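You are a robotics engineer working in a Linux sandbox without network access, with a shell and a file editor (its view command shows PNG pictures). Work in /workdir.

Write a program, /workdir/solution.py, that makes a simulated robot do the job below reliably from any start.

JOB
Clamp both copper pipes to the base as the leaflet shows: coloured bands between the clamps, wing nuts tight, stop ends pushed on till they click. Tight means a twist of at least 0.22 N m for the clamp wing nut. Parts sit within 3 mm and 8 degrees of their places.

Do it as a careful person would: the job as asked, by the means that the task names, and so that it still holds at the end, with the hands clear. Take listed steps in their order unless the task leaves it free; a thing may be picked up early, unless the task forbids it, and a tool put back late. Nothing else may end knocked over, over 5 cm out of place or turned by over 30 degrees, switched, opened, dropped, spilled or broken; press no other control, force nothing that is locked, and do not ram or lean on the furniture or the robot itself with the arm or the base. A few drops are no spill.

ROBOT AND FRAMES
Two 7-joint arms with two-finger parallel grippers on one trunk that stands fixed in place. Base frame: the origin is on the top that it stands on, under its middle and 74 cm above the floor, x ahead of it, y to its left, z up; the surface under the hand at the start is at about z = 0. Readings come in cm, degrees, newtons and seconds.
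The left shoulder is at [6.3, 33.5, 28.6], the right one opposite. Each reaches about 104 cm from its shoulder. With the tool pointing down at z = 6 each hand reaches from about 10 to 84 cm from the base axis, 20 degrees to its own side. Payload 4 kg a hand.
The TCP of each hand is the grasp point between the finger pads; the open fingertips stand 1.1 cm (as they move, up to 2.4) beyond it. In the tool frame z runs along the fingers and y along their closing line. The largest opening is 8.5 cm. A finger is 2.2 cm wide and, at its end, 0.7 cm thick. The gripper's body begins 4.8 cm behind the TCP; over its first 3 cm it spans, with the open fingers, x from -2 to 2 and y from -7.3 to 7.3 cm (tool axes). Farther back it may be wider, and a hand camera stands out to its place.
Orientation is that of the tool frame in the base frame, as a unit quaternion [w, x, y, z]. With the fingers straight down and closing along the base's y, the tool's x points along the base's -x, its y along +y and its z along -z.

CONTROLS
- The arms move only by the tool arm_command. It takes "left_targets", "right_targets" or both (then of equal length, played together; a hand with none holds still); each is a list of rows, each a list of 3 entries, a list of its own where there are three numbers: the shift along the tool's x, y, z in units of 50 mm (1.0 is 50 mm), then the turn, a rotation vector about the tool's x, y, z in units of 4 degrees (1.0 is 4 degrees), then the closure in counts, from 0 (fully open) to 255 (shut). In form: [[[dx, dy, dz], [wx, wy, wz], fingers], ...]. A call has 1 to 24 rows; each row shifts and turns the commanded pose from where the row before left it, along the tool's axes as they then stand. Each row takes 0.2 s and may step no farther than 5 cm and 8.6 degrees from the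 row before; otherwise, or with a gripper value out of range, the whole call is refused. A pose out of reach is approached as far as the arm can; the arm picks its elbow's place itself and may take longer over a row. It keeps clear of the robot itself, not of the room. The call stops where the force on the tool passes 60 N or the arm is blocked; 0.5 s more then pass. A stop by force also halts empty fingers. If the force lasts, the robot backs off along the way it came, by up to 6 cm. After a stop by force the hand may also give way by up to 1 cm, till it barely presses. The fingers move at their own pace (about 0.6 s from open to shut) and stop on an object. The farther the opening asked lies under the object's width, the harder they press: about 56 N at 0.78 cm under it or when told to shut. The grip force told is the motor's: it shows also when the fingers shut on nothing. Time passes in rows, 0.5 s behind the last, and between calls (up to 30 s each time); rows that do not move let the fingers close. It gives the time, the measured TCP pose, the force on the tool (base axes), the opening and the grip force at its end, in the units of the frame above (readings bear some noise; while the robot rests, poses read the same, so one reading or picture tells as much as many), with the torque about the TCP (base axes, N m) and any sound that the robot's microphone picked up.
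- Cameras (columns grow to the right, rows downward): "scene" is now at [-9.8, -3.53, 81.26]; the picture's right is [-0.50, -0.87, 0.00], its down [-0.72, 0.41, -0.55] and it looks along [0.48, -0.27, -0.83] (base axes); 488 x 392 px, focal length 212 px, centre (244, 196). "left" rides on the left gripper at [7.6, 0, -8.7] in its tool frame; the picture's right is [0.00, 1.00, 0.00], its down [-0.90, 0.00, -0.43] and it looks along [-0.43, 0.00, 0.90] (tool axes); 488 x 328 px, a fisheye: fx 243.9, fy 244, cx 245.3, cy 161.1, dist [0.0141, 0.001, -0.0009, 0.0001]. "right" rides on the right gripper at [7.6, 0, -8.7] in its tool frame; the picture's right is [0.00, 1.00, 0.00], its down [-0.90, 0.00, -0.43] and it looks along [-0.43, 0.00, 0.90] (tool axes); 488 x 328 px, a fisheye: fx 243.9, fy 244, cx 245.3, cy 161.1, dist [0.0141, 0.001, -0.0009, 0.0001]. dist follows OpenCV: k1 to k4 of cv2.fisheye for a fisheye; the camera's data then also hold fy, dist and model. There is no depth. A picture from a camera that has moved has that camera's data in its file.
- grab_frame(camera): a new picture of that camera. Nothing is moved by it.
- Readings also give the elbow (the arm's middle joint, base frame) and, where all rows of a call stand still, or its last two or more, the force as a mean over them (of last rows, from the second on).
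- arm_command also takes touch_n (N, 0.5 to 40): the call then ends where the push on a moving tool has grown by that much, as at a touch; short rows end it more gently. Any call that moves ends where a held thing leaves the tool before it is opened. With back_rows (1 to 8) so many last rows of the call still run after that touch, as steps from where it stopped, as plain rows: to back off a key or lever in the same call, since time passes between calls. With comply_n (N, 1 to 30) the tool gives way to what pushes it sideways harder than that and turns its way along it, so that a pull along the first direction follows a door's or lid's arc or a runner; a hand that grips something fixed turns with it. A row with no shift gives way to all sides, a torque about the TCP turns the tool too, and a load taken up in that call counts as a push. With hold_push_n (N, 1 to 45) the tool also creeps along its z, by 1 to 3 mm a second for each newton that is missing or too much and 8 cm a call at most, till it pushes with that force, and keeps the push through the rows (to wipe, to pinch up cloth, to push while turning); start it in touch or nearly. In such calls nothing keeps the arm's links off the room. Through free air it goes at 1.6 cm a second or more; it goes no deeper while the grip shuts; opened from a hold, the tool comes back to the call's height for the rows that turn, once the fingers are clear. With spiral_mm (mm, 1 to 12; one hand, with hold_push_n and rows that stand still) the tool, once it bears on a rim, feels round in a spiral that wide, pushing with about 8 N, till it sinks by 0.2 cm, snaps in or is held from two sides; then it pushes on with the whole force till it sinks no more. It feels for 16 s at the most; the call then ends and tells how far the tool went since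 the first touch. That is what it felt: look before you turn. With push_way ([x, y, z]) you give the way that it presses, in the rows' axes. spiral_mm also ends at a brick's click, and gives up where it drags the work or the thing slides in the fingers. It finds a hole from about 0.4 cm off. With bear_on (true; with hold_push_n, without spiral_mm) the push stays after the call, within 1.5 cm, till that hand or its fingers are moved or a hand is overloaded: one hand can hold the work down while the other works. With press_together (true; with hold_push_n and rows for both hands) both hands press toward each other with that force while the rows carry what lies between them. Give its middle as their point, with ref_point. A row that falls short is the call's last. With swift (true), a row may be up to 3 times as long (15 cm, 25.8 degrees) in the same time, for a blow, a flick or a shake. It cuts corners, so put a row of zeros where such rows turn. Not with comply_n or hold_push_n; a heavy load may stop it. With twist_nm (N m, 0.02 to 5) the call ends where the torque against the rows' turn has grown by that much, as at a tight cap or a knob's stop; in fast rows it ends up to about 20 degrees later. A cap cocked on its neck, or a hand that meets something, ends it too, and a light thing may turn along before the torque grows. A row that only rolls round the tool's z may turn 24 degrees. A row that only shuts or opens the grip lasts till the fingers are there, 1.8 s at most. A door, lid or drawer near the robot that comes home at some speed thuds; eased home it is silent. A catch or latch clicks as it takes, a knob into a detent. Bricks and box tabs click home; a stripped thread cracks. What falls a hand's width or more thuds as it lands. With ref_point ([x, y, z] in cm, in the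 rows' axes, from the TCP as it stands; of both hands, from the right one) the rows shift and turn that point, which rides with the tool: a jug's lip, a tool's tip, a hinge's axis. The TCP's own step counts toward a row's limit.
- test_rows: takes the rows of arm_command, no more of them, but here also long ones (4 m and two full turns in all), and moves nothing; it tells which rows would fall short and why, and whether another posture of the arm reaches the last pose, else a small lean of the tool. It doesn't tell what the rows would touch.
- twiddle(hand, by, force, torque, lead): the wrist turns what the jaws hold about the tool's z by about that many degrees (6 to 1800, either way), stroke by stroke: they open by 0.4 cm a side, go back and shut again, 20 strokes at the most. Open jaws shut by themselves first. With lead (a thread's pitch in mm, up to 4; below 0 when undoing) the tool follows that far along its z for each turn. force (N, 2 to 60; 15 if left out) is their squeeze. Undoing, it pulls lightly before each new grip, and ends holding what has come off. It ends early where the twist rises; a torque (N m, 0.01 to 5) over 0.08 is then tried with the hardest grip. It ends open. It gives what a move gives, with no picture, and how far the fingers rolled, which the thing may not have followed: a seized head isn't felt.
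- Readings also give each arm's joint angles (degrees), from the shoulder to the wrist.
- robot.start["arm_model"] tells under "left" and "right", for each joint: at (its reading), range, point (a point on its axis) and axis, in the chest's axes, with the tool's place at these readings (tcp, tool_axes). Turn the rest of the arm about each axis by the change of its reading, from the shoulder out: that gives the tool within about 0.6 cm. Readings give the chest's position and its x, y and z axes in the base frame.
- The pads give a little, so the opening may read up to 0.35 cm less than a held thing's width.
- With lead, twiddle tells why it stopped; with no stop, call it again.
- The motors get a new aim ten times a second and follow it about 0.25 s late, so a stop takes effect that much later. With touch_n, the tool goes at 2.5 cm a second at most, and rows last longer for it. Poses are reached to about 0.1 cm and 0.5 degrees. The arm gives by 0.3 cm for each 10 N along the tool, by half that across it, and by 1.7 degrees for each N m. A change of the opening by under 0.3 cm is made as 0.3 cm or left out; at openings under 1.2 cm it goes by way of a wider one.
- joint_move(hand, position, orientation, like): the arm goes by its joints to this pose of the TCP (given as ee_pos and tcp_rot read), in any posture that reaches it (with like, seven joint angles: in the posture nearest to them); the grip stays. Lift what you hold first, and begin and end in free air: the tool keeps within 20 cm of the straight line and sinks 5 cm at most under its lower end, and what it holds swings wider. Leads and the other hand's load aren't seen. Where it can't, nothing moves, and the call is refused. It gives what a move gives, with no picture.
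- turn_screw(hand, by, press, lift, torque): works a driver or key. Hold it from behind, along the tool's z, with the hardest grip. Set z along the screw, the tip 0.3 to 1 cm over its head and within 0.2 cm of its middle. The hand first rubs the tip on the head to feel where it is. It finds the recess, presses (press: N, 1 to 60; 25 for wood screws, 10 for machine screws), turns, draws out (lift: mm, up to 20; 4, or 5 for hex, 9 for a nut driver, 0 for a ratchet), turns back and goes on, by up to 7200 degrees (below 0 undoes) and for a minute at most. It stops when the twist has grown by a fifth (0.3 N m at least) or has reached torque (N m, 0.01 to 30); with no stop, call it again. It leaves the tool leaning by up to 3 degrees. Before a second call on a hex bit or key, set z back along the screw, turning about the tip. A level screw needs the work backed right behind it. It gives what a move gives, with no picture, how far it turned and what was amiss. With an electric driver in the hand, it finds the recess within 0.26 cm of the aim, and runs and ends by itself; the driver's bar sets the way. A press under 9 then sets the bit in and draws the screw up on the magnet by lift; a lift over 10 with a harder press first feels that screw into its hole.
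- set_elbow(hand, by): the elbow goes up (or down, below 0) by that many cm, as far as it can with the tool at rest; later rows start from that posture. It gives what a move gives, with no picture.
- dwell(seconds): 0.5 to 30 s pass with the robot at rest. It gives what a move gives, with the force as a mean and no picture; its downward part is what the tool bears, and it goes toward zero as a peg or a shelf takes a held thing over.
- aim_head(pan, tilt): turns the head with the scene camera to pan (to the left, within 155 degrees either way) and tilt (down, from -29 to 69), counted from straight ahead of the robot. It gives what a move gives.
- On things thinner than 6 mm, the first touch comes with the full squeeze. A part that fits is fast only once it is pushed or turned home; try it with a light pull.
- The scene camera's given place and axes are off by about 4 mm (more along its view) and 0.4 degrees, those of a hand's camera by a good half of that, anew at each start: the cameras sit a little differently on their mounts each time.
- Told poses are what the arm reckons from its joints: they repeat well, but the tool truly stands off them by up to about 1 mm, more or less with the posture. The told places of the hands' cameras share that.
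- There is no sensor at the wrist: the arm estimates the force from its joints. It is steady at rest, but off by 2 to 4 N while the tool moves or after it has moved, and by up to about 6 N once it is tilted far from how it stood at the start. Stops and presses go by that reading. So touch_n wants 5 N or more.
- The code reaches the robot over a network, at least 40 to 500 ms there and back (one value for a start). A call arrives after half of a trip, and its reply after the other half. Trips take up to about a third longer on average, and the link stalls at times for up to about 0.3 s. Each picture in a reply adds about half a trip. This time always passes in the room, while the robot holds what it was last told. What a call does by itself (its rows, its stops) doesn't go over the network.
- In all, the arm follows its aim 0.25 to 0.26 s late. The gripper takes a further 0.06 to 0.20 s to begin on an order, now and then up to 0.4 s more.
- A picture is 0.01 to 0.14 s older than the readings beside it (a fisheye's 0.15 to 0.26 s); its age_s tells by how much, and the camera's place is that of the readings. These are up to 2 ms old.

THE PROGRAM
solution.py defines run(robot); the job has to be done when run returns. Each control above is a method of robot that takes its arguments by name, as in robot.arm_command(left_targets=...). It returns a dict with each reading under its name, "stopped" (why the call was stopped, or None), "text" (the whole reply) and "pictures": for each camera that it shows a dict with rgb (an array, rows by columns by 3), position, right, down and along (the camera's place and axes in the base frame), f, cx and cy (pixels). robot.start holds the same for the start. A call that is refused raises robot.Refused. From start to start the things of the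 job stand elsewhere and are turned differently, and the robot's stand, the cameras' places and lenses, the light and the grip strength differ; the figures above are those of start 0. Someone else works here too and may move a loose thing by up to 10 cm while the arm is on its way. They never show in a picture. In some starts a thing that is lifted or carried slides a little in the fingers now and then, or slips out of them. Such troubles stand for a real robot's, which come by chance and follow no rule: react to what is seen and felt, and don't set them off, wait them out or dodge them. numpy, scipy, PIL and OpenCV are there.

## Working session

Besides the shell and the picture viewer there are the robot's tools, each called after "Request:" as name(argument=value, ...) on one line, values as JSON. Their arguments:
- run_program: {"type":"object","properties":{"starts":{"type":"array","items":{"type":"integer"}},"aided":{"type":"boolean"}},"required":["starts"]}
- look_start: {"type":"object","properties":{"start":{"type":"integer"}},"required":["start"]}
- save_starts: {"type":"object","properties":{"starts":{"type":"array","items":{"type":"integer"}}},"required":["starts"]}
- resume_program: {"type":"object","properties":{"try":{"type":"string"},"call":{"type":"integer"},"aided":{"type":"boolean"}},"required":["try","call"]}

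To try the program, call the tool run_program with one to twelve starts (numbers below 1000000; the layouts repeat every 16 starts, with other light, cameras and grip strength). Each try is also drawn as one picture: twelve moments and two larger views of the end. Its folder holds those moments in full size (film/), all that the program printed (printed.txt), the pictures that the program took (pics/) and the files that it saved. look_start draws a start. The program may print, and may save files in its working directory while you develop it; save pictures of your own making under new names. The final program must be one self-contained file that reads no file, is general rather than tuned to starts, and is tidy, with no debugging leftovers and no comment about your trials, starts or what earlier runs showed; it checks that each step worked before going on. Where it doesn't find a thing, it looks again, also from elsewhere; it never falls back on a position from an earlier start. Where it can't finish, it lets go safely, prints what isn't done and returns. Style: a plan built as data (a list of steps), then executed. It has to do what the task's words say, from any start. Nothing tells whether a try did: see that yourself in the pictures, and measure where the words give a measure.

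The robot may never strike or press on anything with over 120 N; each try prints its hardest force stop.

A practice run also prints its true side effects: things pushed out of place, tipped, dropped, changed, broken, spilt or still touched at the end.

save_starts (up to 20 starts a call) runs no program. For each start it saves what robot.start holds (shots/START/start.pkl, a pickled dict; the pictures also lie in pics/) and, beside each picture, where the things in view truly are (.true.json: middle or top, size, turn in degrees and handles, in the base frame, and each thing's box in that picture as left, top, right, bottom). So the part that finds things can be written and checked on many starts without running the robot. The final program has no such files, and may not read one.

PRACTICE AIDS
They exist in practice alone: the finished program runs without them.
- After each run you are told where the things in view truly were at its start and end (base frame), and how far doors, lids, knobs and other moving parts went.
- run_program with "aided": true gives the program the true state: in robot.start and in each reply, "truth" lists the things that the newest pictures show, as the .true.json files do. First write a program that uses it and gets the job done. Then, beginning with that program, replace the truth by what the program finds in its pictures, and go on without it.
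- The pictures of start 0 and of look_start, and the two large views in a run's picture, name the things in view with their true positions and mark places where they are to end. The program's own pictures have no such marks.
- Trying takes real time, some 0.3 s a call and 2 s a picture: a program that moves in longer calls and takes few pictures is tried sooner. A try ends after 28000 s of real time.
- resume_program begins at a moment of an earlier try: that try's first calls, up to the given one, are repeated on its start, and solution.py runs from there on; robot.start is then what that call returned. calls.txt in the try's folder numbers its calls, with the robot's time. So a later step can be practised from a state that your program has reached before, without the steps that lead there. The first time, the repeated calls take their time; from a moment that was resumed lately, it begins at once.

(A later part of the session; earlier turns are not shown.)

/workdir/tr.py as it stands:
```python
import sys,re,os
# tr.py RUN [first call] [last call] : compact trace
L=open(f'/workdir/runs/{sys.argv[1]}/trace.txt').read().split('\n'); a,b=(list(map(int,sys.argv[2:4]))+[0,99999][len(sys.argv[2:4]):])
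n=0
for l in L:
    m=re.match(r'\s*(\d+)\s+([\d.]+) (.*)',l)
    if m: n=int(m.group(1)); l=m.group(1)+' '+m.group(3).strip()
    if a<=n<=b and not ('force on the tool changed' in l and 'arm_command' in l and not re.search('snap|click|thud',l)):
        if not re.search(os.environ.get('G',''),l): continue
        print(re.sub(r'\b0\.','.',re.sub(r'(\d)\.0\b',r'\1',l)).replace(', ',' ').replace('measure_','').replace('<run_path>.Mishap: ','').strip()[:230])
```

```bash
cd /workdir; python3 tr.py 032_start107 200 480 | cut -c1-200
```

```text
200 held [-.01 .01 -.01][-.1 0 .2] s0.93 at [31.05 22.16 4.61]
200 base [-.03 -.12 .08][.1 .1 .1] s0.97 at [32.93 22.03 .07]
206 feel_in [.01 .03 -.04][0 .3 0] F[2 -1 0] q[40 32 2 130 24 29 29]
210 base [.03 .09 -.09][-.2 .5 0] s0.97 at [32.96 22.12 -.02]
210 fitted True [-.01 -.17 -.1][.2 0 .2] s0.98
210 STEP 5 lay the blue pipe in the shells cpu 45
210 choose pipe [45.3 4.2 1.9] up[0 0 1] .87
215 inspect left pipe [45.2 4.3 1.9] up[0 0 1] .90 moved [.1 .2]
221 take left lean 15 open 2.16 q[42 43 0 79 9 71 32] final
224 held [-.04 .19 -.03][0 0 0] s0.78 at [34.64 22.13 11.36]
224 base [-.07 -.02 0][0 -.4 .1] s0.99 at [32.89 22.1 -.01]
232 held [0 -.02 0][.1 0 -.1] s0.9 at [34.68 22.1 4.61]
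232 base [0 -.05 .12][.4 .3 .1] s0.97 at [32.89 22.05 .1]
238 feel_in [-.01 .02 -.05][-.3 0 .1] F[1 0 -2] q[35 34 1 125 23 33 35] cpu 3
242 base [-.02 .09 -.11][-.6 -.8 0] s0.95 at [32.88 22.14 0]
242 fitted True [-.1 -.07 -.14][.2 0 -.1] s0.92
242 STEP 6 put an upper shell on stud 1 cpu 51
242 choose shell [26.3 -10.2 .9] up[0 0 -1] .96
246 inspect left shell [26.4 -10.1 .9] up[0 0 -1] .99 moved [.1 .4]
251 take left lean 0 open 6.67 q[63 35 -2 96 2 50 15] final
254 held [.2 -.1 -.09][-.1 -.5 -.1] s0.98 at [32.7 16.29 10.99]
254 base [.13 -.03 -.02][-.2 1.1 -.1] s0.98 at [33.01 22.1 -.02]
261 held [-.01 .04 -.01][0 0 0] s0.96 at [33.03 16.08 7.09]
261 base [.01 .03 .05][-.2 -.5 0] s0.99 at [33.02 22.13 .03]
267 feel_in [-.06 .02 .06][.3 -.2 -.2] F[0 0 3] q[34 30 2 130 -2 21 -120]
271 base [-.03 -.04 -.09][0 .3 0] s0.99 at [32.99 22.09 -.05]
271 fitted True [-.1 .01 .09][-.3 -.1 -.2] s0.96
271 STEP 7 put an upper shell on stud 2 cpu 57
271 choose shell [21.6 53.6 .9] up[0 0 -1] .96
277 inspect left shell [21.7 53.5 .9] up[0 0 -1] .98 moved [.2 .3]
283 take left lean 30 open 6.72 q[-72 29 1 117 -18 61 -20] final
288 held [.07 .12 .29][-.1 3.9 .6] s0.91 at [32.92 28.25 10.65]
288 base [-.16 .01 -.01][.9 -.4 -.3] s0.98 at [32.84 22.1 -.07]
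296 held [-.02 -.01 -.01][0 0 0] s0.93 at [32.91 27.98 7.07]
296 base [.01 -.33 .08][.2 .5 .2] s0.98 at [32.85 21.77 .02]
303 held [0 -.02 0][0 0 0] s0.92 at [32.93 27.65 7.23]
303 base [.01 .04 .01][0 0 0] s0.98 at [32.86 21.81 .03]
310 * arm_command stopped in row 1 (left hand): it sank and bears again or is held from
310 feel_in [-.11 .33 -.02][.2 -.3 -.2] F[1 0 2] q[42 40 1 124 36 46 17] cpu 4
314 base [-.01 .22 -.11][.1 -.4 0] s0.97 at [32.85 22.03 -.08]
314 fitted True [-.08 .12 -.03][.1 -.2 -.3] s0.98
314 STEP 8 put a cover plate on stud 1 cpu 64
314 choose plate [35.4 4.1 .5] up[0 0 1] .93
318 inspect left plate [35.3 4.2 .5] up[0 0 1] .83 moved [.1 .1]
323 take left lean 0 open 7.52 q[44 28 -1 109 0 43 -16] final
326 held [.35 -.11 -.17][-.2 0 0] s0.98 at [32.75 16.31 10.66]
326 base [.15 .12 .06][-1.2 .2 0] s0.97 at [33.01 22.14 -.02]
334 held [-.02 -.05 -.01][0 0 .1] s0.98 at [32.99 16.15 6.71]
334 base [-.06 -.01 .03][0 -.2 0] s0.97 at [32.94 22.13 .01]
340 feel_in [0 .04 .14][.2 .2 -.1] F[0 0 2] q[33 29 2 129 -4 22 -118] cpu 3
344 base [.04 .01 -.04][-.1 -.3 0] s0.98 at [32.98 22.14 -.03]
344 fitted True [.01 -.34 0][-.2 -.1 .3] s0.75
355 held [.44 -.01 .02][-.2 19.8 0] s0.97 at [32.93 16.55 10.51]
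355 base [0 0 .03][.1 .3 0] s0.99 at [32.99 22.13 .01]
363 held [-.06 -.01 -.04][-.1 0 .1] s0.97 at [32.91 16.11 6.81]
363 base [.03 .08 .01][.1 -.2 -.1] s0.96 at [33.02 22.22 .02]
367 feel_in [.03 -.04 .1][-.2 -.2 .5] F[0 1 3] q[-10 34 -30 137 -24 8 -82] cpu 3
371 base [-.02 -.03 -.09][.2 0 .1] s1 at [33 22.19 -.07]
371 fitted True [.1 -.32 .06][.1 -.1 .1] s0.69
383 held [.38 -.03 -.03][-.5 19.2 -.3] s0.98 at [32.88 16.59 10.48]
383 base [-.01 -.07 .09][-.2 .3 0] s1 at [32.99 22.12 .01]
391 held [-.03 -.03 -.02][-.1 0 .1] s0.97 at [32.99 16.1 6.74]
391 base [.02 .09 .01][.1 -.3 0] s0.95 at [33.01 22.21 .03]
393 feel_in [.04 0 .13][0 .1 .1] F[0 1 4] q[-8 33 -28 136 -21 10 -85]
397 base [.01 -.02 -.06][.2 0 0] s0.99 at [33.02 22.18 -.03]
397 fitted True [.09 .26 -.18][.7 .1 -1.5] s0.74
397 STEP 9 put a cover plate on stud 2 cpu 81
397 choose plate [39.5 58.3 .5] up[0 0 1] .92
402 inspect left plate [39.6 58.2 .5] up[0 0 1] .92 moved [.1 .4]
407 take left lean 30 open 7.52 q[-27 47 0 80 13 81 21] final
411 held [.04 .14 -.17][-.7 -.3 -.7] s0.95 at [32.89 28.11 10.6]
411 base [-.18 -.13 -.03][.6 .1 -.3] s0.99 at [32.84 22.05 -.06]
418 held [0 0 0][.1 0 -.1] s0.97 at [32.88 27.96 6.7]
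418 base [0 -.04 .1][.2 .1 .3] s0.89 at [32.84 22.01 .04]
420 feel_in [-.01 .01 0][-.1 .1 0] F[2 0 2] q[38 36 0 126 36 43 21] cpu 3
424 base [-.01 .17 -.09][-.9 -.5 -.3] s0.98 at [32.83 22.18 -.05]
424 fitted True [-.02 -.39 .27][.3 .1 -.4] s0.98
434 held [.03 .1 .02][-.4 0 .6] s0.96 at [32.76 28.18 10.44]
434 base [0 -.12 -.01][.5 .2 .2] s0.99 at [32.84 22.07 -.06]
438 held [-.01 .01 -.01][0 0 0] s0.98 at [32.88 27.99 6.71]
438 base [0 .02 .08][.4 .1 .1] s0.9 at [32.83 22.08 .02]
444 feel_in [-.03 -.03 .05][0 -.2 -.2] F[2 0 1] q[41 36 3 126 35 42 20]
448 base [.02 .03 -.11][-.7 -.3 -.3] s0.96 at [32.85 22.11 -.09]
448 fitted True [-.01 -.1 .27][.4 .2 -.3] s0.91
448 STEP 10 start a wing nut on stud 1 cpu 92
448 choose nut [39.4 -18.7 1] up[-.9 0 -.4] .88
453 inspect left nut [39.3 -18.8 1] up[-.9 0 -.4] .86 moved [.1 3.2]
459 take left lean 15 open 3.89 q[49 61 -2 42 -10 87 -51] stage [14 8 1]
461 held [-.05 -.03 -.04][1 0 -1.2] s0.92 at [39.29 -18.78 11.13]
467 set_down nut [14 8 1] up[-.9 0 -.4] .70
471 inspect left nut [13.9 7.8 1] up[-.9 0 -.4] .89 moved [.2 1]
480 take left lean 40 open 3.84 q[58 40 -3 101 -8 78 -12] stage [17 -7 0] cpu 4
```

```bash
cd /workdir; cat pic.py tr.py cl.py dev/replay.py dev/t9.py; ls runs | tail -12; ls runs/032_start107; ls runs/032_start107/pics | head -100 | tr '\n' ' '
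```

```text
import sys; sys.path.insert(0,'/workdir/dev')
from replay import *
# pic.py cols scale RUN:call[:x,y,w,h] ...  -> /tmp/m.png
cols,sc=int(sys.argv[1]),float(sys.argv[2]); ims=[]; C={}
for a in sys.argv[3:]:
    a=a.split(':'); run=a[0] or run
    if run not in C: C[run]=pictures(run,load(run))
    i=max(j for j in C[run] if j<int(a[1])); im=cv2.imread(C[run][i])[::-1,::-1]
    if len(a)>2: x,y,w,h=map(int,a[2].split(',')); im=im[y:y+h,x:x+w]
    im=cv2.resize(im,None,fx=sc,fy=sc,interpolation=cv2.INTER_CUBIC if sc>1 else cv2.INTER_AREA); cv2.putText(im,f'{run[-7:]} {i+1}',(4,12),0,.4,(0,255,255),1); ims.append(im)
from ov import sheet; sheet('/tmp/m.png',ims,cols)
import sys,re,os
# tr.py RUN [first call] [last call] : compact trace
L=open(f'/workdir/runs/{sys.argv[1]}/trace.txt').read().split('\n'); a,b=(list(map(int,sys.argv[2:4]))+[0,99999][len(sys.argv[2:4]):])
n=0
for l in L:
    m=re.match(r'\s*(\d+)\s+([\d.]+) (.*)',l)
    if m: n=int(m.group(1)); l=m.group(1)+' '+m.group(3).strip()
    if a<=n<=b and not ('force on the tool changed' in l and 'arm_command' in l and not re.search('snap|click|thud',l)):
        if not re.search(os.environ.get('G',''),l): continue
        print(re.sub(r'\b0\.','.',re.sub(r'(\d)\.0\b',r'\1',l)).replace(', ',' ').replace('measure_','').replace('<run_path>.Mishap: ','').strip()[:230])
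import sys; sys.path.insert(0,'/workdir/dev')
from replay import *
# cl.py RUN a b : calls
L=load(sys.argv[1])
for j in range(int(sys.argv[2])-1,int(sys.argv[3])):
    c,k,r=L['replies'][j]
    if c in('dwell','grab_frame'): continue
    if isinstance(r,str): print(j+1,c,r[:80]); continue
    h=k.get('hand') or ('left' if 'left_targets' in k else 'right'); rows=k.get(h+'_targets') or []
    sh=np.round(np.sum([x[0] for x in rows],0)*5,2).tolist() if rows else ''; tn=np.round(np.sum([x[1] for x in rows],0)*4).astype(int).tolist() if rows else ''
    g=[a[:5] for a in k if a.endswith(('_n','_mm','_nm'))]
    print(f"{j+1} {c[:3]} {h[0]} {sh}{tn if tn and any(tn) else ''} {''.join(g)} -> {r[h+'_ee_pos']} F{np.round(r[h+'_wrist_force']).astype(int).tolist()} o{r[h+'_opening']} {str(r.get('stopped') or '').split('): ')[-1][:25]} {r.get('heard') or ''}".replace(', ',' ').replace('-0.0 ','0 ').replace('0.0 ','0 '))
# replay a run offline with the present sources: from replay import *; S, job = replay('027_start0', step=3, until=120)
import sys, os, glob, pickle, numpy as np, cv2, types
def sources(own=None):
    os.makedirs('/tmp/rp', exist_ok=True); cwd = os.getcwd(); os.chdir('/tmp/rp')
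    src = open(own).read() if own else ''.join(open(f).read() for f in sorted(glob.glob('/workdir/src/[a-z]_*.py'))) + open('/workdir/dev/log.py').read()
    open('/tmp/rp/sol.py', 'w').write(src)
    m = types.ModuleType('sol'); sys.modules['sol'] = m; exec(compile(src, '/tmp/rp/sol.py', 'exec'), m.__dict__); os.chdir(cwd); return m
class Halt(BaseException): pass
def load(run): return pickle.load(open(f'/workdir/runs/{run}/log.pkl', 'rb'))
def pictures(run, L):
    """call index -> png"""
    files = sorted(glob.glob(f'/workdir/runs/{run}/pics/*.png'), key=lambda f: int(os.path.basename(f).split('_')[0]))
    files = [f for f in files if not os.path.basename(f).startswith('000')]
    idx = [i for i, (c, k, r) in enumerate(L['replies']) if c == 'grab_frame']
    return dict(zip(idx, files[len(files) - len(idx):]))
def reply(L, P, i):
    r = dict(L['replies'][i][2])
    if i in P: r['pictures'] = {c: dict(p, rgb=cv2.imread(P[i])[..., ::-1].copy()) for c, p in r['pictures'].items()}
    return r
def replay(run, step=None, until=None, S=None, show=True):
    S = S or sources(); L = load(run); P = pictures(run, L)
    if show: S.OUT = sys.stdout
    class Robot:
        class Refused(Exception): pass
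        def __getattr__(s, name):
            def f(**k):
                i = S.CALLS[0] - 1
                if i >= len(L['replies']) or (until and i >= until): raise Halt('end')
                if L['replies'][i][0] != name: raise Halt(f'diverged at {i + 1}: {name} for {L["replies"][i][0]}')
                if isinstance(L['replies'][i][2], str): raise s.Refused(L['replies'][i][2])
                return reply(L, P, i)
            return f
    R = Robot(); R.start = dict(L['start']); S.RESUME = L['resume']
    if step:
        S.RESUME = dict(L['states'][step], start=L['start']); S.CALLS[0] = S.RESUME['call']
        for c, k, r in L['replies'][:S.CALLS[0]]:
            if not isinstance(r, str): R.start.update(r)
    os.chdir('/tmp/rp')
    try: S.run(R)
    except Halt as h: print('halt:', h)
    finally: os.chdir('/workdir')
    return S, S.NOW.get('job')
def view_at(S, run, call, L=None, mount=None):
    """the View of the last picture taken at or before this call"""
    L = L or load(run); P = pictures(run, L); i = max(j for j in P if j < call); r = reply(L, P, i); h = L['replies'][i][1]['camera']
    R = dict(L['start'])
    for c, k, x in L['replies'][:i + 1]:
        if not isinstance(x, str): R.update(x)
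    T = S.pose(R[h + '_ee_pos'], np.degrees(S.Rotation.from_quat(np.roll(R[h + '_tcp_rot'], -1)).as_rotvec()))
    if mount is None: mount = L['states'][max(L['states'])]['mounts'][h == 'right']
    return S.View(r['pictures'][h], T, R[h + '_opening'], mount)
if __name__ == '__main__':
    replay(sys.argv[1], *map(int, sys.argv[2:]))
import sys; sys.path.insert(0,'/workdir/dev')
from replay import *
def job_at(run,step,S=None):
    S=S or sources(); L=load(run); st=L['states'][step]
    class Rb:
        class Refused(Exception): pass
    R=Rb(); R.start=dict(L['start'])
    for c,k,r in L['replies'][:st['call']]:
        if not isinstance(r,str): R.start.update(r)
    job=S.Job(R); S.restore(job,st); return S,job
def draw(S,job,path='/tmp/m.png',sc=4):
    b=job.bench; im=np.zeros(b.bare.shape+(3,),np.uint8); im[b.bare]=(120,170,210); im[b.bulky()]=(60,60,160); im[b.field&b.bare]=(150,200,240)
    im=cv2.resize(im,None,fx=sc,fy=sc,interpolation=cv2.INTER_NEAREST)
    for f,h in b.boxes()[1:]:
        c=S.apply(f,S.grid((-1,1),(-1,1),(-1,1))*h); p=((c[:,:2]-S.MAP[0,0,:2]+.5)*sc)[:,::-1].astype(np.int32)
        cv2.polylines(im,[cv2.convexHull(p)],True,(0,0,0),1)
    cv2.imwrite(path,im[::-1,::-1][60:420,60:820])
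if __name__=='__main__':
    S,job=job_at('030_start7',4); draw(S,job)
    print([ (S.pz(f),h) for f,h in job.bench.fixtures[-3:]])
    part=job.bench.in_stock(S.RED_PIPE)[0]; print(S.pz(part.pose))
    arm=job.arms[0]; room=job.room(arm,True,but=part)
    for g in S.RED_PIPE.grasps:
        t=part.pose@g.tool; q,i=arm.chain.postures(t[None])
        c,r=arm.chain.spheres(q,3.6)
        beyond=np.abs((c@room.axes).reshape(c.shape[:2]+(-1,3))+room.origins)-room.halves
        gaps=(S.length(np.maximum(beyond,0))+np.minimum(beyond.max(-1),0))-r[:,None]
        k=gaps.min((1,2)).argmax(); s,bx=np.unravel_index(gaps[k].argmin(),gaps[k].shape)
        print(len(q),room.clearance(c,r).max().round(2),gaps[k].min().round(2),'sphere',s,'box',bx,len(job.bench.fixtures))
029_start0
030_start0
030_start5
030_start7
031_start103
031_start104
031_start106
031_start108
032_start104
032_start106
032_start107
032_start108
calls.txt
film
film.png
log.pkl
pics
printed.txt
solution.py
trace.txt
000_left.json 000_left.png 000_right.json 000_right.png 000_scene.json 000_scene.png 010_left.json 010_left.png 014_left.json 014_left.png 019_left.json 019_left.png 022_left.json 022_left.png 026_left.json 026_left.png 030_left.json 030_left.png 036_right.json 036_right.png 041_right.json 041_right.png 046_right.json 046_right.png 049_right.json 049_right.png 053_right.json 053_right.png 057_right.json 057_right.png 065_right.json 065_right.png 069_right.json 069_right.png 073_right.json 073_right.png 084_left.json 084_left.png 088_left.json 088_left.png 092_left.json 092_left.png 103_right.json 103_right.png 118_right.json 118_right.png 123_right.json 123_right.png 134_right.json 134_right.png 144_left.json 144_left.png 153_left.json 153_left.png 160_left.json 160_left.png 172_left.json 172_left.png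 176_left.json 176_left.png 189_left.json 189_left.png 194_left.json 194_left.png 202_left.json 202_left.png 211_left.json 211_left.png 220_left.json 220_left.png 230_left.json 230_left.png 236_left.json 236_left.png 246_left.json 246_left.png 252_left.json 252_left.png 261_left.json 261_left.png 270_left.json 270_left.png 281_left.json 281_left.png 285_left.json 285_left.png 294_left.json 294_left.png 301_left.json 301_left.png 312_left.json 312_left.png 318_left.json 318_left.png 330_left.json 330_left.png 338_left.json 338_left.png 345_left.json 345_left.png 
```

```bash
cd /workdir; python3 pic.py 3 1.0 032_start107:271 :334 :344 :363 :371 :397 :424 :448 :560
```

```text
(no output)
```

View /tmp/m.png

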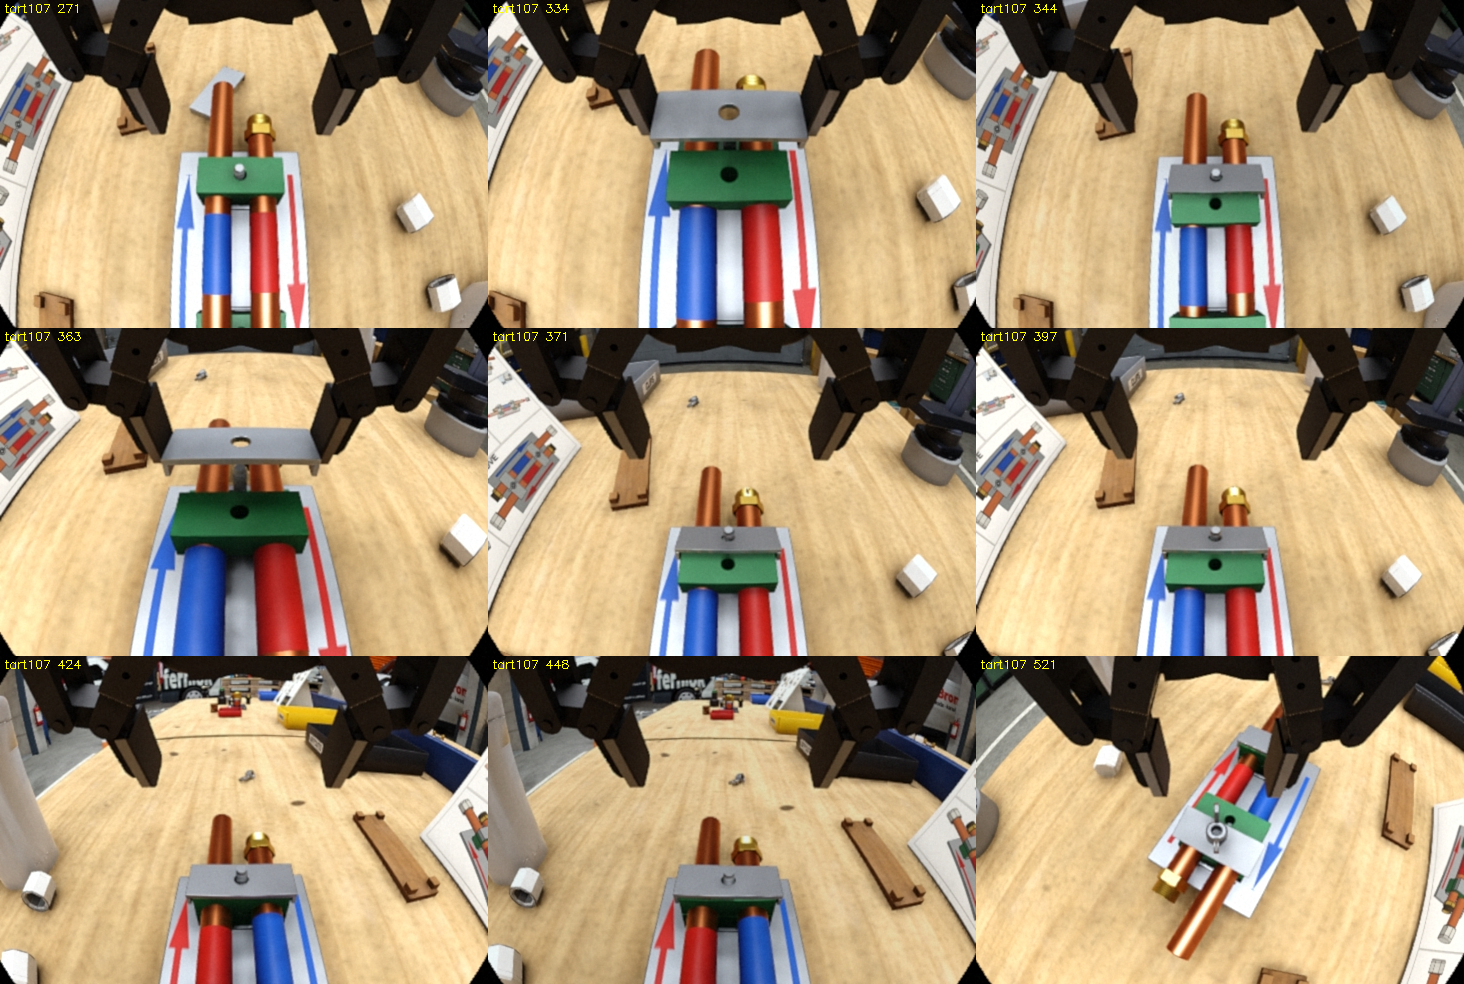

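```bash
cd /workdir; python3 pic.py 3 1.0 032_start107:288 :296 :303 :314 :318 :326; python3 cl.py 032_start107 267 334; cat runs/032_start107/printed.txt | tail -30 | cut -c1-400
```

```text
267 arm l [-0.03 -0.06 4.17] touch -> [32.97 15.92 4.7] F[0 0 3] o6.67 the force on the tool cha 
268 arm l [0 0 0.0]  -> [32.99 15.93 4.7] F[0 0 1] o7.73  
269 arm l [0.06 -0.03 -8.0]  -> [32.96 15.96 12.71] F[1 0 0] o7.73  
272 arm l [0 0 0.0]  -> [32.96 15.93 12.7] F[1 0 0] o8.12  
273 joi l   -> [36.95 33.05 10.87] F[0 0 1] o8.12  
274 joi l   -> [31.7 48.76 9.37] F[2 -1 1] o8.12  
275 joi l   -> [19.94 59.43 8.31] F[0 -1 2] o8.12  
278 arm l [-1.6 0.09 4.57]  -> [21.08 55.99 5.21] F[-1 -1 1] o8.12  
279 arm l [-0.05 -0.09 3.55] touch -> [21.46 54.15 2.1] F[0 -1 3] o8.12  
280 arm l [0.01 0.05 -0.08]  -> [21.54 54.28 2.24] F[-1 -1 2] o8.12  
281 arm l [-0.01 -0.06 0.1]  -> [21.45 54.18 2.14] F[-1 0 3] o8.12  
282 arm l [0 0 0.0]  -> [21.45 54.21 2.15] F[-1 0 4] o6.72  
283 arm l [-5.08 0.08 -8.62]  -> [21.5 54.13 12.2] F[0 -1 0] o6.72  
284 joi l   -> [25.46 45.65 11.21] F[0 2 0] o6.72  
285 joi l   -> [29.27 38.64 11.24] F[0 0 -1] o6.67  
286 joi l   -> [33.08 27.41 12.18] F[2 1 -1] o6.67  
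289 arm l [0.21 0.06 -0.35][1 -5 -1]  -> [33.04 27.09 12.38] F[2 1 0] o6.67  
290 arm l [2.18 0.02 3.15]  -> [33.01 27.12 8.51] F[1 -1 1] o6.67  
291 arm l [0.01 -0.02 -0.06]  -> [33.03 27.02 8.6] F[1 0 0] o6.67  
292 arm l [-0.02 0.01 0.07]  -> [33.02 27.12 8.57] F[1 0 0] o6.67  
293 arm l [0.05 -0.01 -0.01]  -> [33.05 27.0 8.53] F[1 0 0] o6.67  
294 arm l [-0.07 0.03 0.02]  -> [33.03 27.03 8.5] F[1 0 0] o6.67  
297 arm l [0.19 -0.06 -0.29][-1 0 0]  -> [33.05 26.78 8.7] F[1 1 -1] o6.67  
298 arm l [0.1 -0.04 0.01]  -> [33.17 26.72 8.57] F[1 1 -1] o6.67  
299 arm l [-0.02 0.08 -0.06]  -> [33.07 26.69 8.68] F[1 1 -1] o6.67  
300 arm l [0.02 -0.02 0.05]  -> [33.06 26.68 8.55] F[1 1 -1] o6.67  
301 arm l [-0.07 -0.03 -0.05]  -> [33.08 26.69 8.66] F[1 2 -1] o6.67  
304 arm l [-0.04 0 0.03]  -> [33.13 26.81 8.67] F[1 1 0] o6.67  
305 arm l [0.07 0.06 -0.02][-1 0 0]  -> [33.04 26.7 8.67] F[1 1 0] o6.67  
306 arm l [-0.02 -0.03 0.04]  -> [33.05 26.71 8.67] F[1 0 0] o6.67  
307 arm l [-0.01 -0.02 0.03]  -> [33.1 26.82 8.63] F[1 0 -1] o6.67  
308 arm l [0.06 0.03 -0.06][-1 0 0]  -> [33.03 26.73 8.63] F[2 0 -1] o6.67  
309 arm l [2.31 -0.05 3.43] touch -> [33.05 26.76 7.99] F[1 0 0] o6.67 the force on the tool cha 
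310 arm l [0 0 0.0] hold_spira -> [32.94 27.12 5.08] F[1 0 2] o6.67 it sank and bears again  
311 arm l [0 0 0.0]  -> [32.94 27.12 5.07] F[1 0 1] o7.73  
312 arm l [-4.61 0 -6.54]  -> [32.94 27.07 13.08] F[2 0 -1] o7.73  
315 arm l [0 0 0.0]  -> [32.96 27.1 13.05] F[2 0 0] o8.51  
316 joi l   -> [36.68 3.46 9.63] F[0 1 0] o8.51  
319 arm l [-1.53 0.03 4.5]  -> [35.37 4.15 5.1] F[1 1 1] o8.51  
320 arm l [-0.05 0 3.47] touch -> [35.21 4.12 1.64] F[0 2 1] o8.51  
321 arm l [0.07 -0.11 0.01]  -> [35.37 4.22 1.6] F[0 1 0] o8.51  
322 arm l [0 0 0.0]  -> [35.37 4.22 1.6] F[0 1 1] o7.52  
323 arm l [-0.05 0.05 -10.04]  -> [35.3 4.25 11.67] F[0 0 0] o7.52  
324 joi l   -> [32.83 15.93 11.61] F[1 -1 0] o7.52  
327 arm l [-0.12 0.27 0.14][1 -1 0]  -> [32.98 15.86 11.48] F[0 0 0] o7.52  
328 arm l [0 0.12 3.84]  -> [33.09 15.85 7.61] F[0 -1 0] o7.52  
329 arm l [0 -0.03 -0.03]  -> [33.1 15.85 7.61] F[1 0 1] o7.52  
330 arm l [0 -0.04 -0.03]  -> [33.11 15.84 7.69] F[1 0 0] o7.52  
331 arm l [0.01 -0.04 0.05]  -> [33.02 15.82 7.68] F[1 0 0] o7.52  
332 arm l [0.03 0.04 0.04]  -> [33.02 15.83 7.66] F[2 0 0] o7.52  
clear the way for the pipes: stopped in row 4 (left hand): the held thing left the tool; the commanded pose is now the measured one
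see the stop end home on the red pipe: the fingers do not meet the pipe's end where they should
see the stop end home on the red pipe: the fingers do not meet the pipe's end where they should
see the stop end home on the red pipe: the fingers do not meet the pipe's end where they should
see the stop end home on the red pipe: the fingers do not meet the pipe's end where they should
dev: gave up
```

View /tmp/m.png

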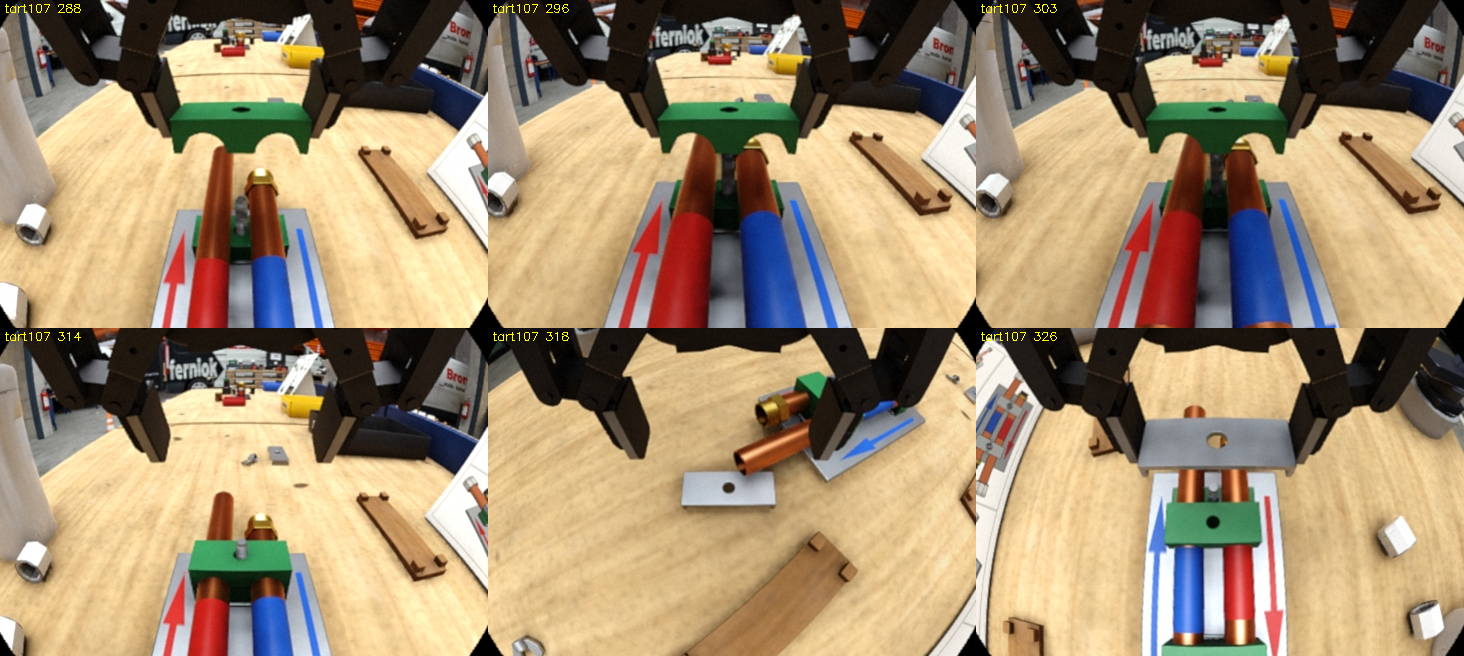

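```bash
cd /workdir; python3 tr.py 032_start107 70 200 | cut -c1-200; python3 tr.py 032_start107 480 2000 | cut -c1-250
```

```text
71 base [-.18 -.09 -.21][.1 -.1 0] s0.97 at [32.88 21.98 -.21]
71 look_around base [32.95 22.1 0][0 0 0] mounts ['[.02 -.02 -.2][0 0 0]' '[-.17 -.15 -.16][-1 0 0]']
end [12.6 28 1.6] up[0 0 1] .89
end [15.4 19.3 1.6] up[0 0 1] .86
nut [51.2 22.9 0] up[0 0 1] .56
pipe [51.2 32.7 1.9] up[0 0 1] .87
plate [39.5 58.3 .5] up[0 0 1] .92
nut [35.4 55.4 1] up[-.9 0 -.4] .87
shell [32.1 40.4 .9] up[0 0 1] .94
shell [21.6 53.6 .9] up[0 0 -1] .96
plate [35 4.5 .5] up[0 0 1] .93
shell [26.2 -10 .9] up[0 0 -1] .95
shell [16.4 -3.6 .9] up[0 0 1] .91
pipe [45.3 4.3 1.9] up[0 0 1] .84
nut [39.4 -18.7 1] up[-.9 0 -.4] .88 cpu 19
71 STEP 1 put a lower shell on stud 1 cpu 20
71 choose shell [32.1 40.4 .9] up[0 0 1] .94
80 inspect right shell [32.3 40.4 .9] up[0 0 1] .96 moved [.3 .2]
89 take right lean 15 open 6.72 q[70 66 -3 31 3 68 -1] final
93 held [0 .1 0][0 0 -.1] s0.96 at [33 16.12 10.92]
93 base [.1 -.03 -.04][-.6 .1 .1] s0.97 at [33.04 22.07 -.04]
98 held [.01 .02 0][0 0 0] s0.95 at [33.06 16.16 7.14]
98 base [.01 .05 .04][.1 -.1 0] s0.99 at [33.06 22.12 -.01]
103 feel_in [.01 .02 .25][0 .2 0] F[0 -2 0] q[53 46 -5 96 -9 26 41]
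107 base [0 -.06 .01][-.2 .1 .1] s0.97 at [33.06 22.06 .01]
107 fitted True [.01 -.06 -.03][.6 0 -.6] s0.95
107 STEP 2 put a lower shell on stud 2 cpu 26
107 choose shell [16.4 -3.6 .9] up[0 0 1] .91
116 inspect left shell [16.6 -3.7 .9] up[0 0 1] .97 moved [.3 .3]
121 take left lean 30 open 6.72 q[71 45 -3 84 1 82 -4] final
124 held [.01 .1 .01][0 0 .1] s0.9 at [32.97 28.21 10.9]
124 base [-.21 -.03 -.09][2.2 0 -.2] s1 at [32.86 22.03 -.08]
130 held [-.03 .03 -.02][0 0 0] s0.92 at [32.9 27.89 7.21]
130 base [-.02 -.12 .11][-.4 -.1 .1] s0.98 at [32.83 21.91 .03]
137 * arm_command stopped in row 1 (left hand): it sank and bears again or is held from
137 feel_in [.01 .29 -.09][-.4 0 .2] F[2 0 2] q[40 41 3 127 36 38 19]
141 base [.02 .15 -.05][-.5 -.1 -.4] s0.98 at [32.85 22.05 -.02]
141 fitted True [-.03 .05 -.12][.2 .2 .4] s0.95
141 STEP 3 clear the way for the pipes cpu 33
145 inspect left plate [35.1 4.3 .5] up[0 0 1] .91 moved [.2 .6]
150 * arm_command stopped in row 4 (left hand): the held thing left the tool; the comman
150 RECOVER stopped in row 4 (left hand): the held thing left the tool; the commanded pose is now the measured one ['run' 'action' 'clear_site' 'take' 'grab' 'move' 'play' 'send']
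153 STEP 3 clear the way for the pipes cpu 35
153 STEP 4 lay the red pipe in the shells cpu 35
157 search cover plate True
157 choose pipe [51.2 32.7 1.9] up[0 0 1] .87
161 inspect left pipe [51.1 32.6 1.9] up[0 0 1] .72 moved [.1 1.9]
166 take left lean 15 open 2.21 q[10 33 -1 98 19 54 64] final
169 held [-.82 .07 .95][.1 -6.3 .2] s0.63 at [30.94 23.08 10.75]
169 base [.07 .11 .01][0 .2 .1] s0.92 at [32.93 22.16 -.02]
177 held [-.06 .02 -.04][0 0 .1] s0.69 at [31.12 22.16 4.66]
177 base [-.01 -.13 .08][.1 -.1 .2] s0.97 at [32.92 22.04 .06]
181 feel_in [-.01 0 -.55][.3 -.1 -.2] F[0 -2 2] q[36 30 0 132 20 25 36]
185 base [.03 -.01 -.03][-.2 1 .1] s0.96 at [32.95 22.03 .03]
185 fitted True [.03 -.97 -.19][.4 0 .4] s0.95
195 held [-.13 .06 -.09][-.1 0 .1] s0.95 at [31.14 22.16 11.47]
195 base [0 .12 -.04][.2 -1.2 -.3] s0.98 at [32.96 22.15 -.01]
200 held [-.01 .01 -.01][-.1 0 .2] s0.93 at [31.05 22.16 4.61]
200 base [-.03 -.12 .08][.1 .1 .1] s0.97 at [32.93 22.03 .07]
480 take left lean 40 open 3.84 q[58 40 -3 101 -8 78 -12] stage [17 -7 0] cpu 4
482 held [-.01 .03 -.01][-.2 0 .2] s0.92 at [13.95 7.75 11.04]
483 REFUSED joint_move it found no way there; nothing moved
489 set_down nut [17 -7 0] up[0 0 1] .70
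493 inspect left nut [17.1 -7 0] up[0 0 1] .80 moved [.1 .6]
499 take left lean 0 open 3.89 q[74 27 0 108 0 45 105] final
502 held [-.03 -.06 -.02][-.3 0 .5] s0.84 at [32.75 16.05 10.04]
502 base [.13 .02 .06][-.5 0 .3] s0.97 at [32.98 22.14 -.03]
507 held [-.01 -.04 -.01][.4 0 -.6] s0.88 at [32.86 16.2 6.21]
507 base [-.01 .04 .05][.2 .2 -.1] s0.97 at [32.98 22.17 .02]
510 feel_in [.06 -.11 -.07][-.3 .1 -.2] F[1 -3 -2] q[33 24 2 128 -2 28 -119] cpu 3
516 STEP 11 tighten the wing nut on stud 1 cpu 105
521 base [-.06 .03 -.07][.7 0 0] s0.99 at [32.91 22.2 -.05]
584 * arm_command stopped in row 6 (left hand): the torque grew by the amount asked; the
587 draw_up True free -.15 .25 .31 .47 o1.73 q[48 26 21 130 -19 27 -54]
592 * arm_command stopped in row 3 (left hand): the torque grew by the amount asked; the
598 draw_up True free .04 .19 .05 0 .45 .51 .65 o1.73 q[85 62 92 131 -67 74 -143]
603 base [-.07 -.01 .06][-.8 .4 -1] s0.98 at [32.84 22.19 .01]
603 fitted True [-.17 .13 .06][0 0 34.5] s0.95
603 STEP 12 start a wing nut on stud 2 cpu 108
603 choose nut [35.7 55.2 1] up[-.9 0 -.4] .88
611 inspect left nut [35.4 55.3 1] up[-.9 0 -.4] .85 moved [.4 1]
616 take left lean 40 open 3.89 q[-74 30 0 128 -59 48 -31] stage [17 -7 0]
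618 held [-.06 .06 -.04][-.6 0 .8] s0.92 at [35.38 55.29 11.11]
625 set_down nut [17 -7 0] up[0 0 1] .70
634 inspect right nut [17.1 -7.1 0] up[0 0 1] .78 moved [.1 .9]
639 take right lean 0 open 3.89 q[66 14 0 131 0 35 -65] final
643 held [-.09 .01 -.06][0 0 0] s0.86 at [33.07 28.25 10.09]
643 base [.04 -.15 -.03][.4 .1 .2] s0.94 at [32.88 22.04 -.02]
651 held [-.02 .02 -.01][0 0 0] s0.88 at [32.96 28.03 6.24]
651 base [-.04 .02 .04][-.3 -.1 .1] s0.94 at [32.84 22.06 .02]
654 feel_in [-.03 .02 .01][.1 0 .2] F[0 0 0] q[65 62 -3 46 3 73 157] cpu 3
660 STEP 13 tighten the wing nut on stud 2 cpu 115
664 base [.07 -.02 -.05][-.2 -.2 0] s0.97 at [32.9 22.04 -.03]
715 * arm_command stopped in row 16 (right hand): the torque grew by the amount asked; t
720 draw_up True free .05 .43 .42 .46 .59 .67 o1.77 q[68 62 6 48 -6 71 -36]
725 base [.02 .11 .06][.1 -.3 -.2] s0.97 at [32.92 22.16 .03]
725 fitted True [.13 .06 .07][-.1 0 34.3] s0.96
725 STEP 14 clear the way for the stop ends cpu 118
725 STEP 15 push a stop end onto the red pipe cpu 118
725 choose end [15.4 19.3 1.6] up[0 0 1] .86
733 inspect left end [15.4 19.2 1.5] up[0 0 1] .95 moved [.2 178.9]
737 inspect left end [15.4 19.2 1.5] up[0 0 1] .94 moved [0 .4]
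743 take left lean 15 open 3.04 q[1 39 -83 136 38 61 -49] final cpu 5
747 held [.3 -.05 -.24][-.3 -.1 .5] s0.93 at [31.39 40.96 11.72]
747 fitted True [-.07 .03 0][0 0 .5] s0.73
752 held [.03 .01 .02][.2 0 -.2] s0.95 at [31.18 40.57 2.58]
752 fitted True [-.2 -.44 0][0 0 -.7] s0.9
755 held [-.02 -.01 -.02][0 0 0] s0.93 at [31.17 40.12 2.66]
755 fitted True [.09 -.21 0][0 0 .4] s0.88
762 * arm_command stopped in row 1 (left hand): it sank and bears again or is held from
762 feel_in [.03 1.51 .16][1.1 .1 .4] F[1 0 2] q[-31 31 -5 137 -27 21 -37] cpu 5
768 touch_end [30.64 8.73 3.94][128 127 -1] F[0 -2 1] q[58 43 -3 98 3 40 28]
773 * arm_command None snap
776 shove True 38.5:9/-7 38.4:14/-7 38.2:14/-8 37.8:17/-8 37.8:0/-8
778 STEP 16 see the stop end home on the red pipe cpu 128
785 base [-.02 -.22 .05][.7 -.6 -1.1] s0.91 at [32.91 21.93 .05]
785 fitted True [.05 .83 -.07][-.1 .1 1.7] s0.75
790 touch_end [31.54 41.47 3.61][99 -103 41] F[0 2 2] q[-66 53 -24 115 -13 50 148]
796 RECOVER the fingers do not meet the pipe's end where they should ['run' 'action' 'press_home' 'shove' 'touch_end']
800 STEP 16 see the stop end home on the red pipe cpu 131
808 base [-.07 .04 -.07][-.9 .3 .2] s0.87 at [32.84 21.97 -.02]
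808 fitted True [.15 .79 .1][.2 .1 0] s0.81
813 touch_end [31.43 41.52 3.51][99 -102 41] F[0 2 2] q[-65 53 -23 115 -14 50 150]
819 RECOVER the fingers do not meet the pipe's end where they should ['run' 'action' 'press_home' 'shove' 'touch_end']
823 STEP 16 see the stop end home on the red pipe cpu 134
831 base [-.01 0 0][-.1 0 0] s0.88 at [32.83 21.96 -.02]
831 fitted True [.19 .8 .14][.2 -.1 -.5] s0.83
836 touch_end [31.36 41.52 3.61][99 -102 41] F[-1 0 1] q[-66 53 -23 115 -14 50 150]
842 RECOVER the fingers do not meet the pipe's end where they should ['run' 'action' 'press_home' 'shove' 'touch_end']
846 STEP 16 see the stop end home on the red pipe cpu 137
854 base [-.05 .03 .02][0 .1 -.2] s0.88 at [32.78 22 .01]
854 fitted True [.17 .83 .1][.3 .1 0] s0.8
859 touch_end [31.41 41.53 3.65][99 -103 41] F[-1 2 1] q[-65 52 -23 115 -14 50 150]
865 GIVE UP the fingers do not meet the pipe's end where they should
865 END cpu 140
```

```bash
cd /workdir; cat dev/ov.py | head -40; python3 pic.py 2 1.4 032_start107:747 :752 :755 :785
```

```text
# overlay helpers for development
import sys, pickle, re, numpy as np, cv2
def load(*names):
    g = {}
    exec(compile(''.join(open(f'/workdir/src/{n}.py').read() for n in names), 'src', 'exec'), g)
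    return g
def reading(txt, key): return eval(re.search(key + r': (.*)', txt).group(1))
def tool_of(S, txt, h):
    from scipy.spatial.transform import Rotation
    w, x, y, z = reading(txt, h + '_tcp_rot'); T = np.eye(4); T[:3, :3] = Rotation.from_quat([x, y, z, w]).as_matrix(); T[:3, 3] = reading(txt, h + '_ee_pos'); return T
def dots(rgb, uv, sc=4, box=None, col=(255, 0, 255), pad=10, label=''):
    c = (uv.min(0) + uv.max(0)) / 2
    size = np.array(box) if box else (uv.max(0) - uv.min(0) + 2 * pad).astype(int)
    lo = (c - size / 2).astype(int)
    im = cv2.warpAffine(rgb[..., ::-1].copy(), np.array([[sc, 0, -lo[0] * sc], [0, sc, -lo[1] * sc]], float), tuple(int(a) for a in size * sc), flags=cv2.INTER_CUBIC)
    for q in (uv - lo) * sc: cv2.circle(im, (int(q[0] * 16), int(q[1] * 16)), 13, col, -1, cv2.LINE_AA, 4)
    im = im[::-1, ::-1].copy(); cv2.putText(im, label, (2, 12), 0, .42, (0, 0, 0), 3); cv2.putText(im, label, (2, 12), 0, .42, (0, 255, 255), 1)
    return im
def sheet(path, ims, cols):
    H = max(i.shape[0] for i in ims); W = max(i.shape[1] for i in ims)
    ims = [np.pad(i, ((0, H - i.shape[0]), (0, W - i.shape[1]), (0, 0))) for i in ims]
    while len(ims) % cols: ims.append(ims[0] * 0)
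    cv2.imwrite(path, np.vstack([np.hstack(ims[i:i + cols]) for i in range(0, len(ims), cols)]))
```

View /tmp/m.png

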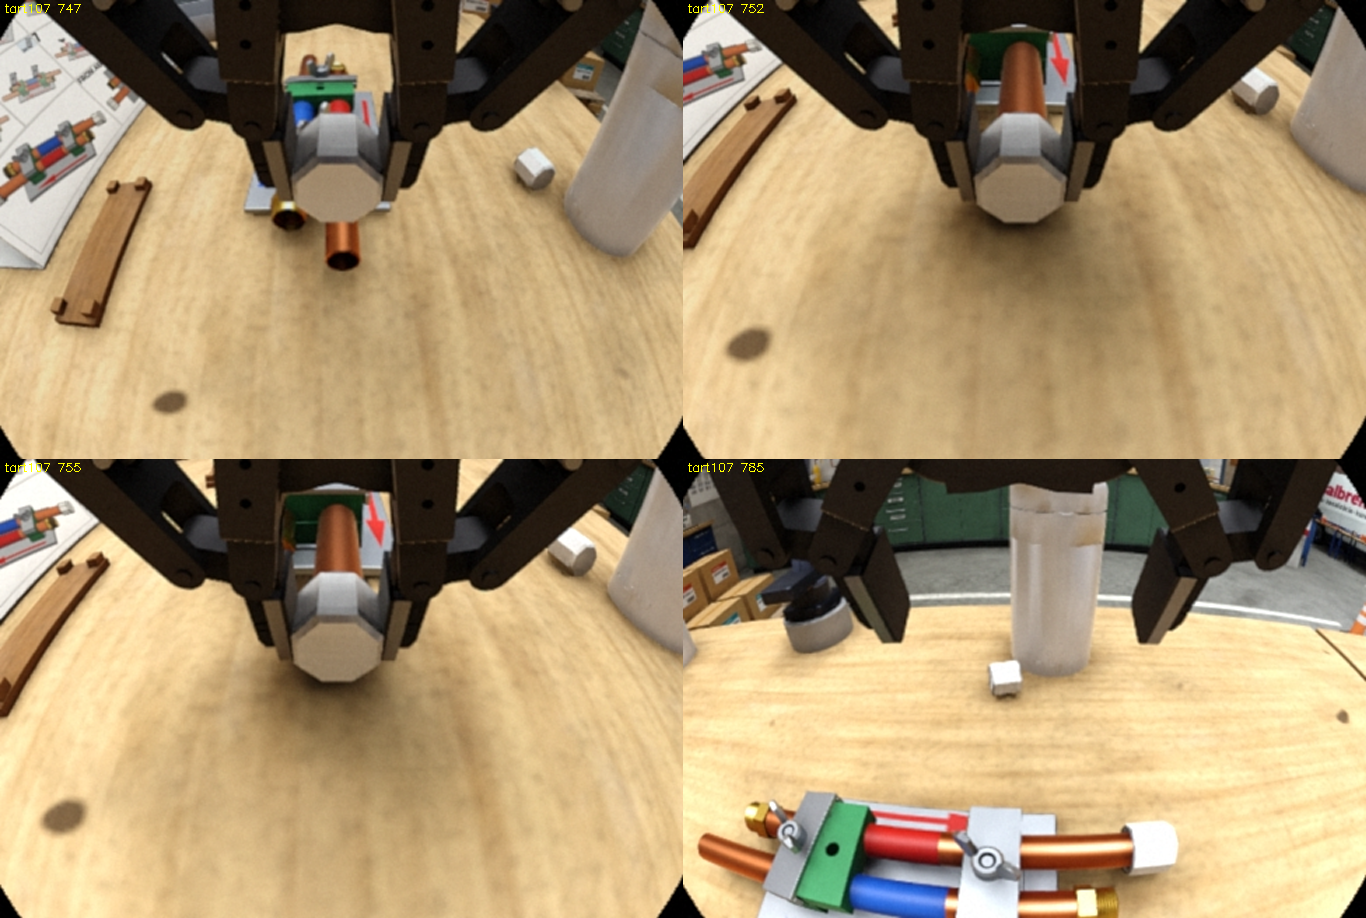

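```bash
cd /workdir; G='RECOVER|STEP|shove|touch_end|fitted|take|feel_in' python3 tr.py 032_start108 | tail -42 | cut -c1-330; cat runs/032_start108/printed.txt
```

```text
261 RECOVER the blue pipe sits badly and cannot be taken ['run' 'action' 'put_on' 'retake']
263 STEP 5 lay the blue pipe in the shells cpu 63
265 fitted True [0 .21 .13][.3 0 .2] s1
265 RECOVER the blue pipe sits badly and cannot be taken ['run' 'action' 'put_on' 'retake']
267 STEP 5 lay the blue pipe in the shells cpu 65
269 fitted True [-.01 .2 .13][0 0 .2] s0.97
269 STEP 6 put an upper shell on stud 1 cpu 66
279 take right lean 30 open 6.72 q[63 23 -1 131 15 55 12] final
297 feel_in [.02 -.13 .06][.2 .1 .2] F[-1 -1 1] q[65 52 -2 84 13 72 16] cpu 3
301 fitted True [.01 .14 .05][-.3 0 .2] s0.93
301 STEP 7 put an upper shell on stud 2 cpu 73
313 take left lean 30 open 6.72 q[-40 24 1 130 -18 54 -15] final
324 feel_in [-.02 .04 .05][0 .1 0] F[2 1 0] q[57 42 -1 111 20 54 16] cpu 3
328 fitted True [-.06 .03 .08][.4 -.1 .5] s0.96
328 STEP 8 put a cover plate on stud 1 cpu 79
343 take right lean 0 open 7.48 q[53 27 -28 117 18 41 -41] final
356 feel_in [.01 -.01 .12][.1 .3 -.2] F[-1 1 -1] q[54 35 -3 113 3 32 30]
360 fitted True [-.04 -.02 .13][-.3 0 -.5] s0.84
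360 STEP 9 put a cover plate on stud 2 cpu 86
374 take left lean 30 open 7.48 q[76 44 8 85 -45 34 -108] final
392 feel_in [.03 0 .11][.2 .1 .1] F[0 1 0] q[57 41 -2 111 20 56 16] cpu 3
396 fitted True [.01 .02 .08][.8 0 -.4] s0.97
396 STEP 10 start a wing nut on stud 1 cpu 92
411 take right lean 0 open 3.89 q[76 53 2 57 -2 71 -77] stage [10 13 1] cpu 4
434 take left lean 40 open 3.89 q[58 35 -4 113 -9 71 -12] stage [10 13 0]
457 take right lean 0 open 3.89 q[82 32 -4 99 2 49 50] final
474 feel_in [-.03 -.05 .14][.3 -.2 -.2] F[0 0 -2] q[69 32 17 112 -14 38 92] cpu 3
480 STEP 11 tighten the wing nut on stud 1 cpu 105
563 fitted True [-.04 .05 .03][.1 0 32.7] s0.91
563 STEP 12 start a wing nut on stud 2 cpu 108
574 take right lean 40 open 3.89 q[10 39 -1 103 -11 76 -12] stage [12 8 0]
592 take right lean 0 open 3.89 q[82 27 0 108 0 44 -35] final
602 feel_in [.06 .08 -.13][.1 -.2 0] F[-2 2 0] q[60 41 -6 91 4 48 157] cpu 3
608 STEP 13 tighten the wing nut on stud 2 cpu 116
683 fitted True [.28 .03 .02][-.2 0 31.3] s0.95
683 STEP 14 clear the way for the stop ends cpu 119
683 STEP 15 push a stop end onto the red pipe cpu 119
697 take left lean 15 open 3.04 q[33 42 -71 120 65 46 129] final
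701 fitted True [.1 -.03 0][0 0 .3] s0.88
706 fitted True [-.06 .18 0][0 0 -.3] s0.96
712 feel_in [-.06 1.57 -.03][-.1 .2 .2] F[-1 -1 0] q[16 35 -32 139 56 35 -6] cpu 4
717 touch_end [25.81 -6.35 3.94][128 126 -1] F[-1 -1 0] q[40 34 -18 127 25 23 11]
put a lower shell on stud 1: the fingers did not close on the clamp shell as they should
lay the blue pipe in the shells: the blue pipe sits badly and cannot be taken
lay the blue pipe in the shells: the blue pipe sits badly and cannot be taken
lay the blue pipe in the shells: the blue pipe sits badly and cannot be taken
push a stop end onto the red pipe: stopped in row 4 (left hand): the arm was blocked; the commanded pose is now the measured one
dev: gave up
```

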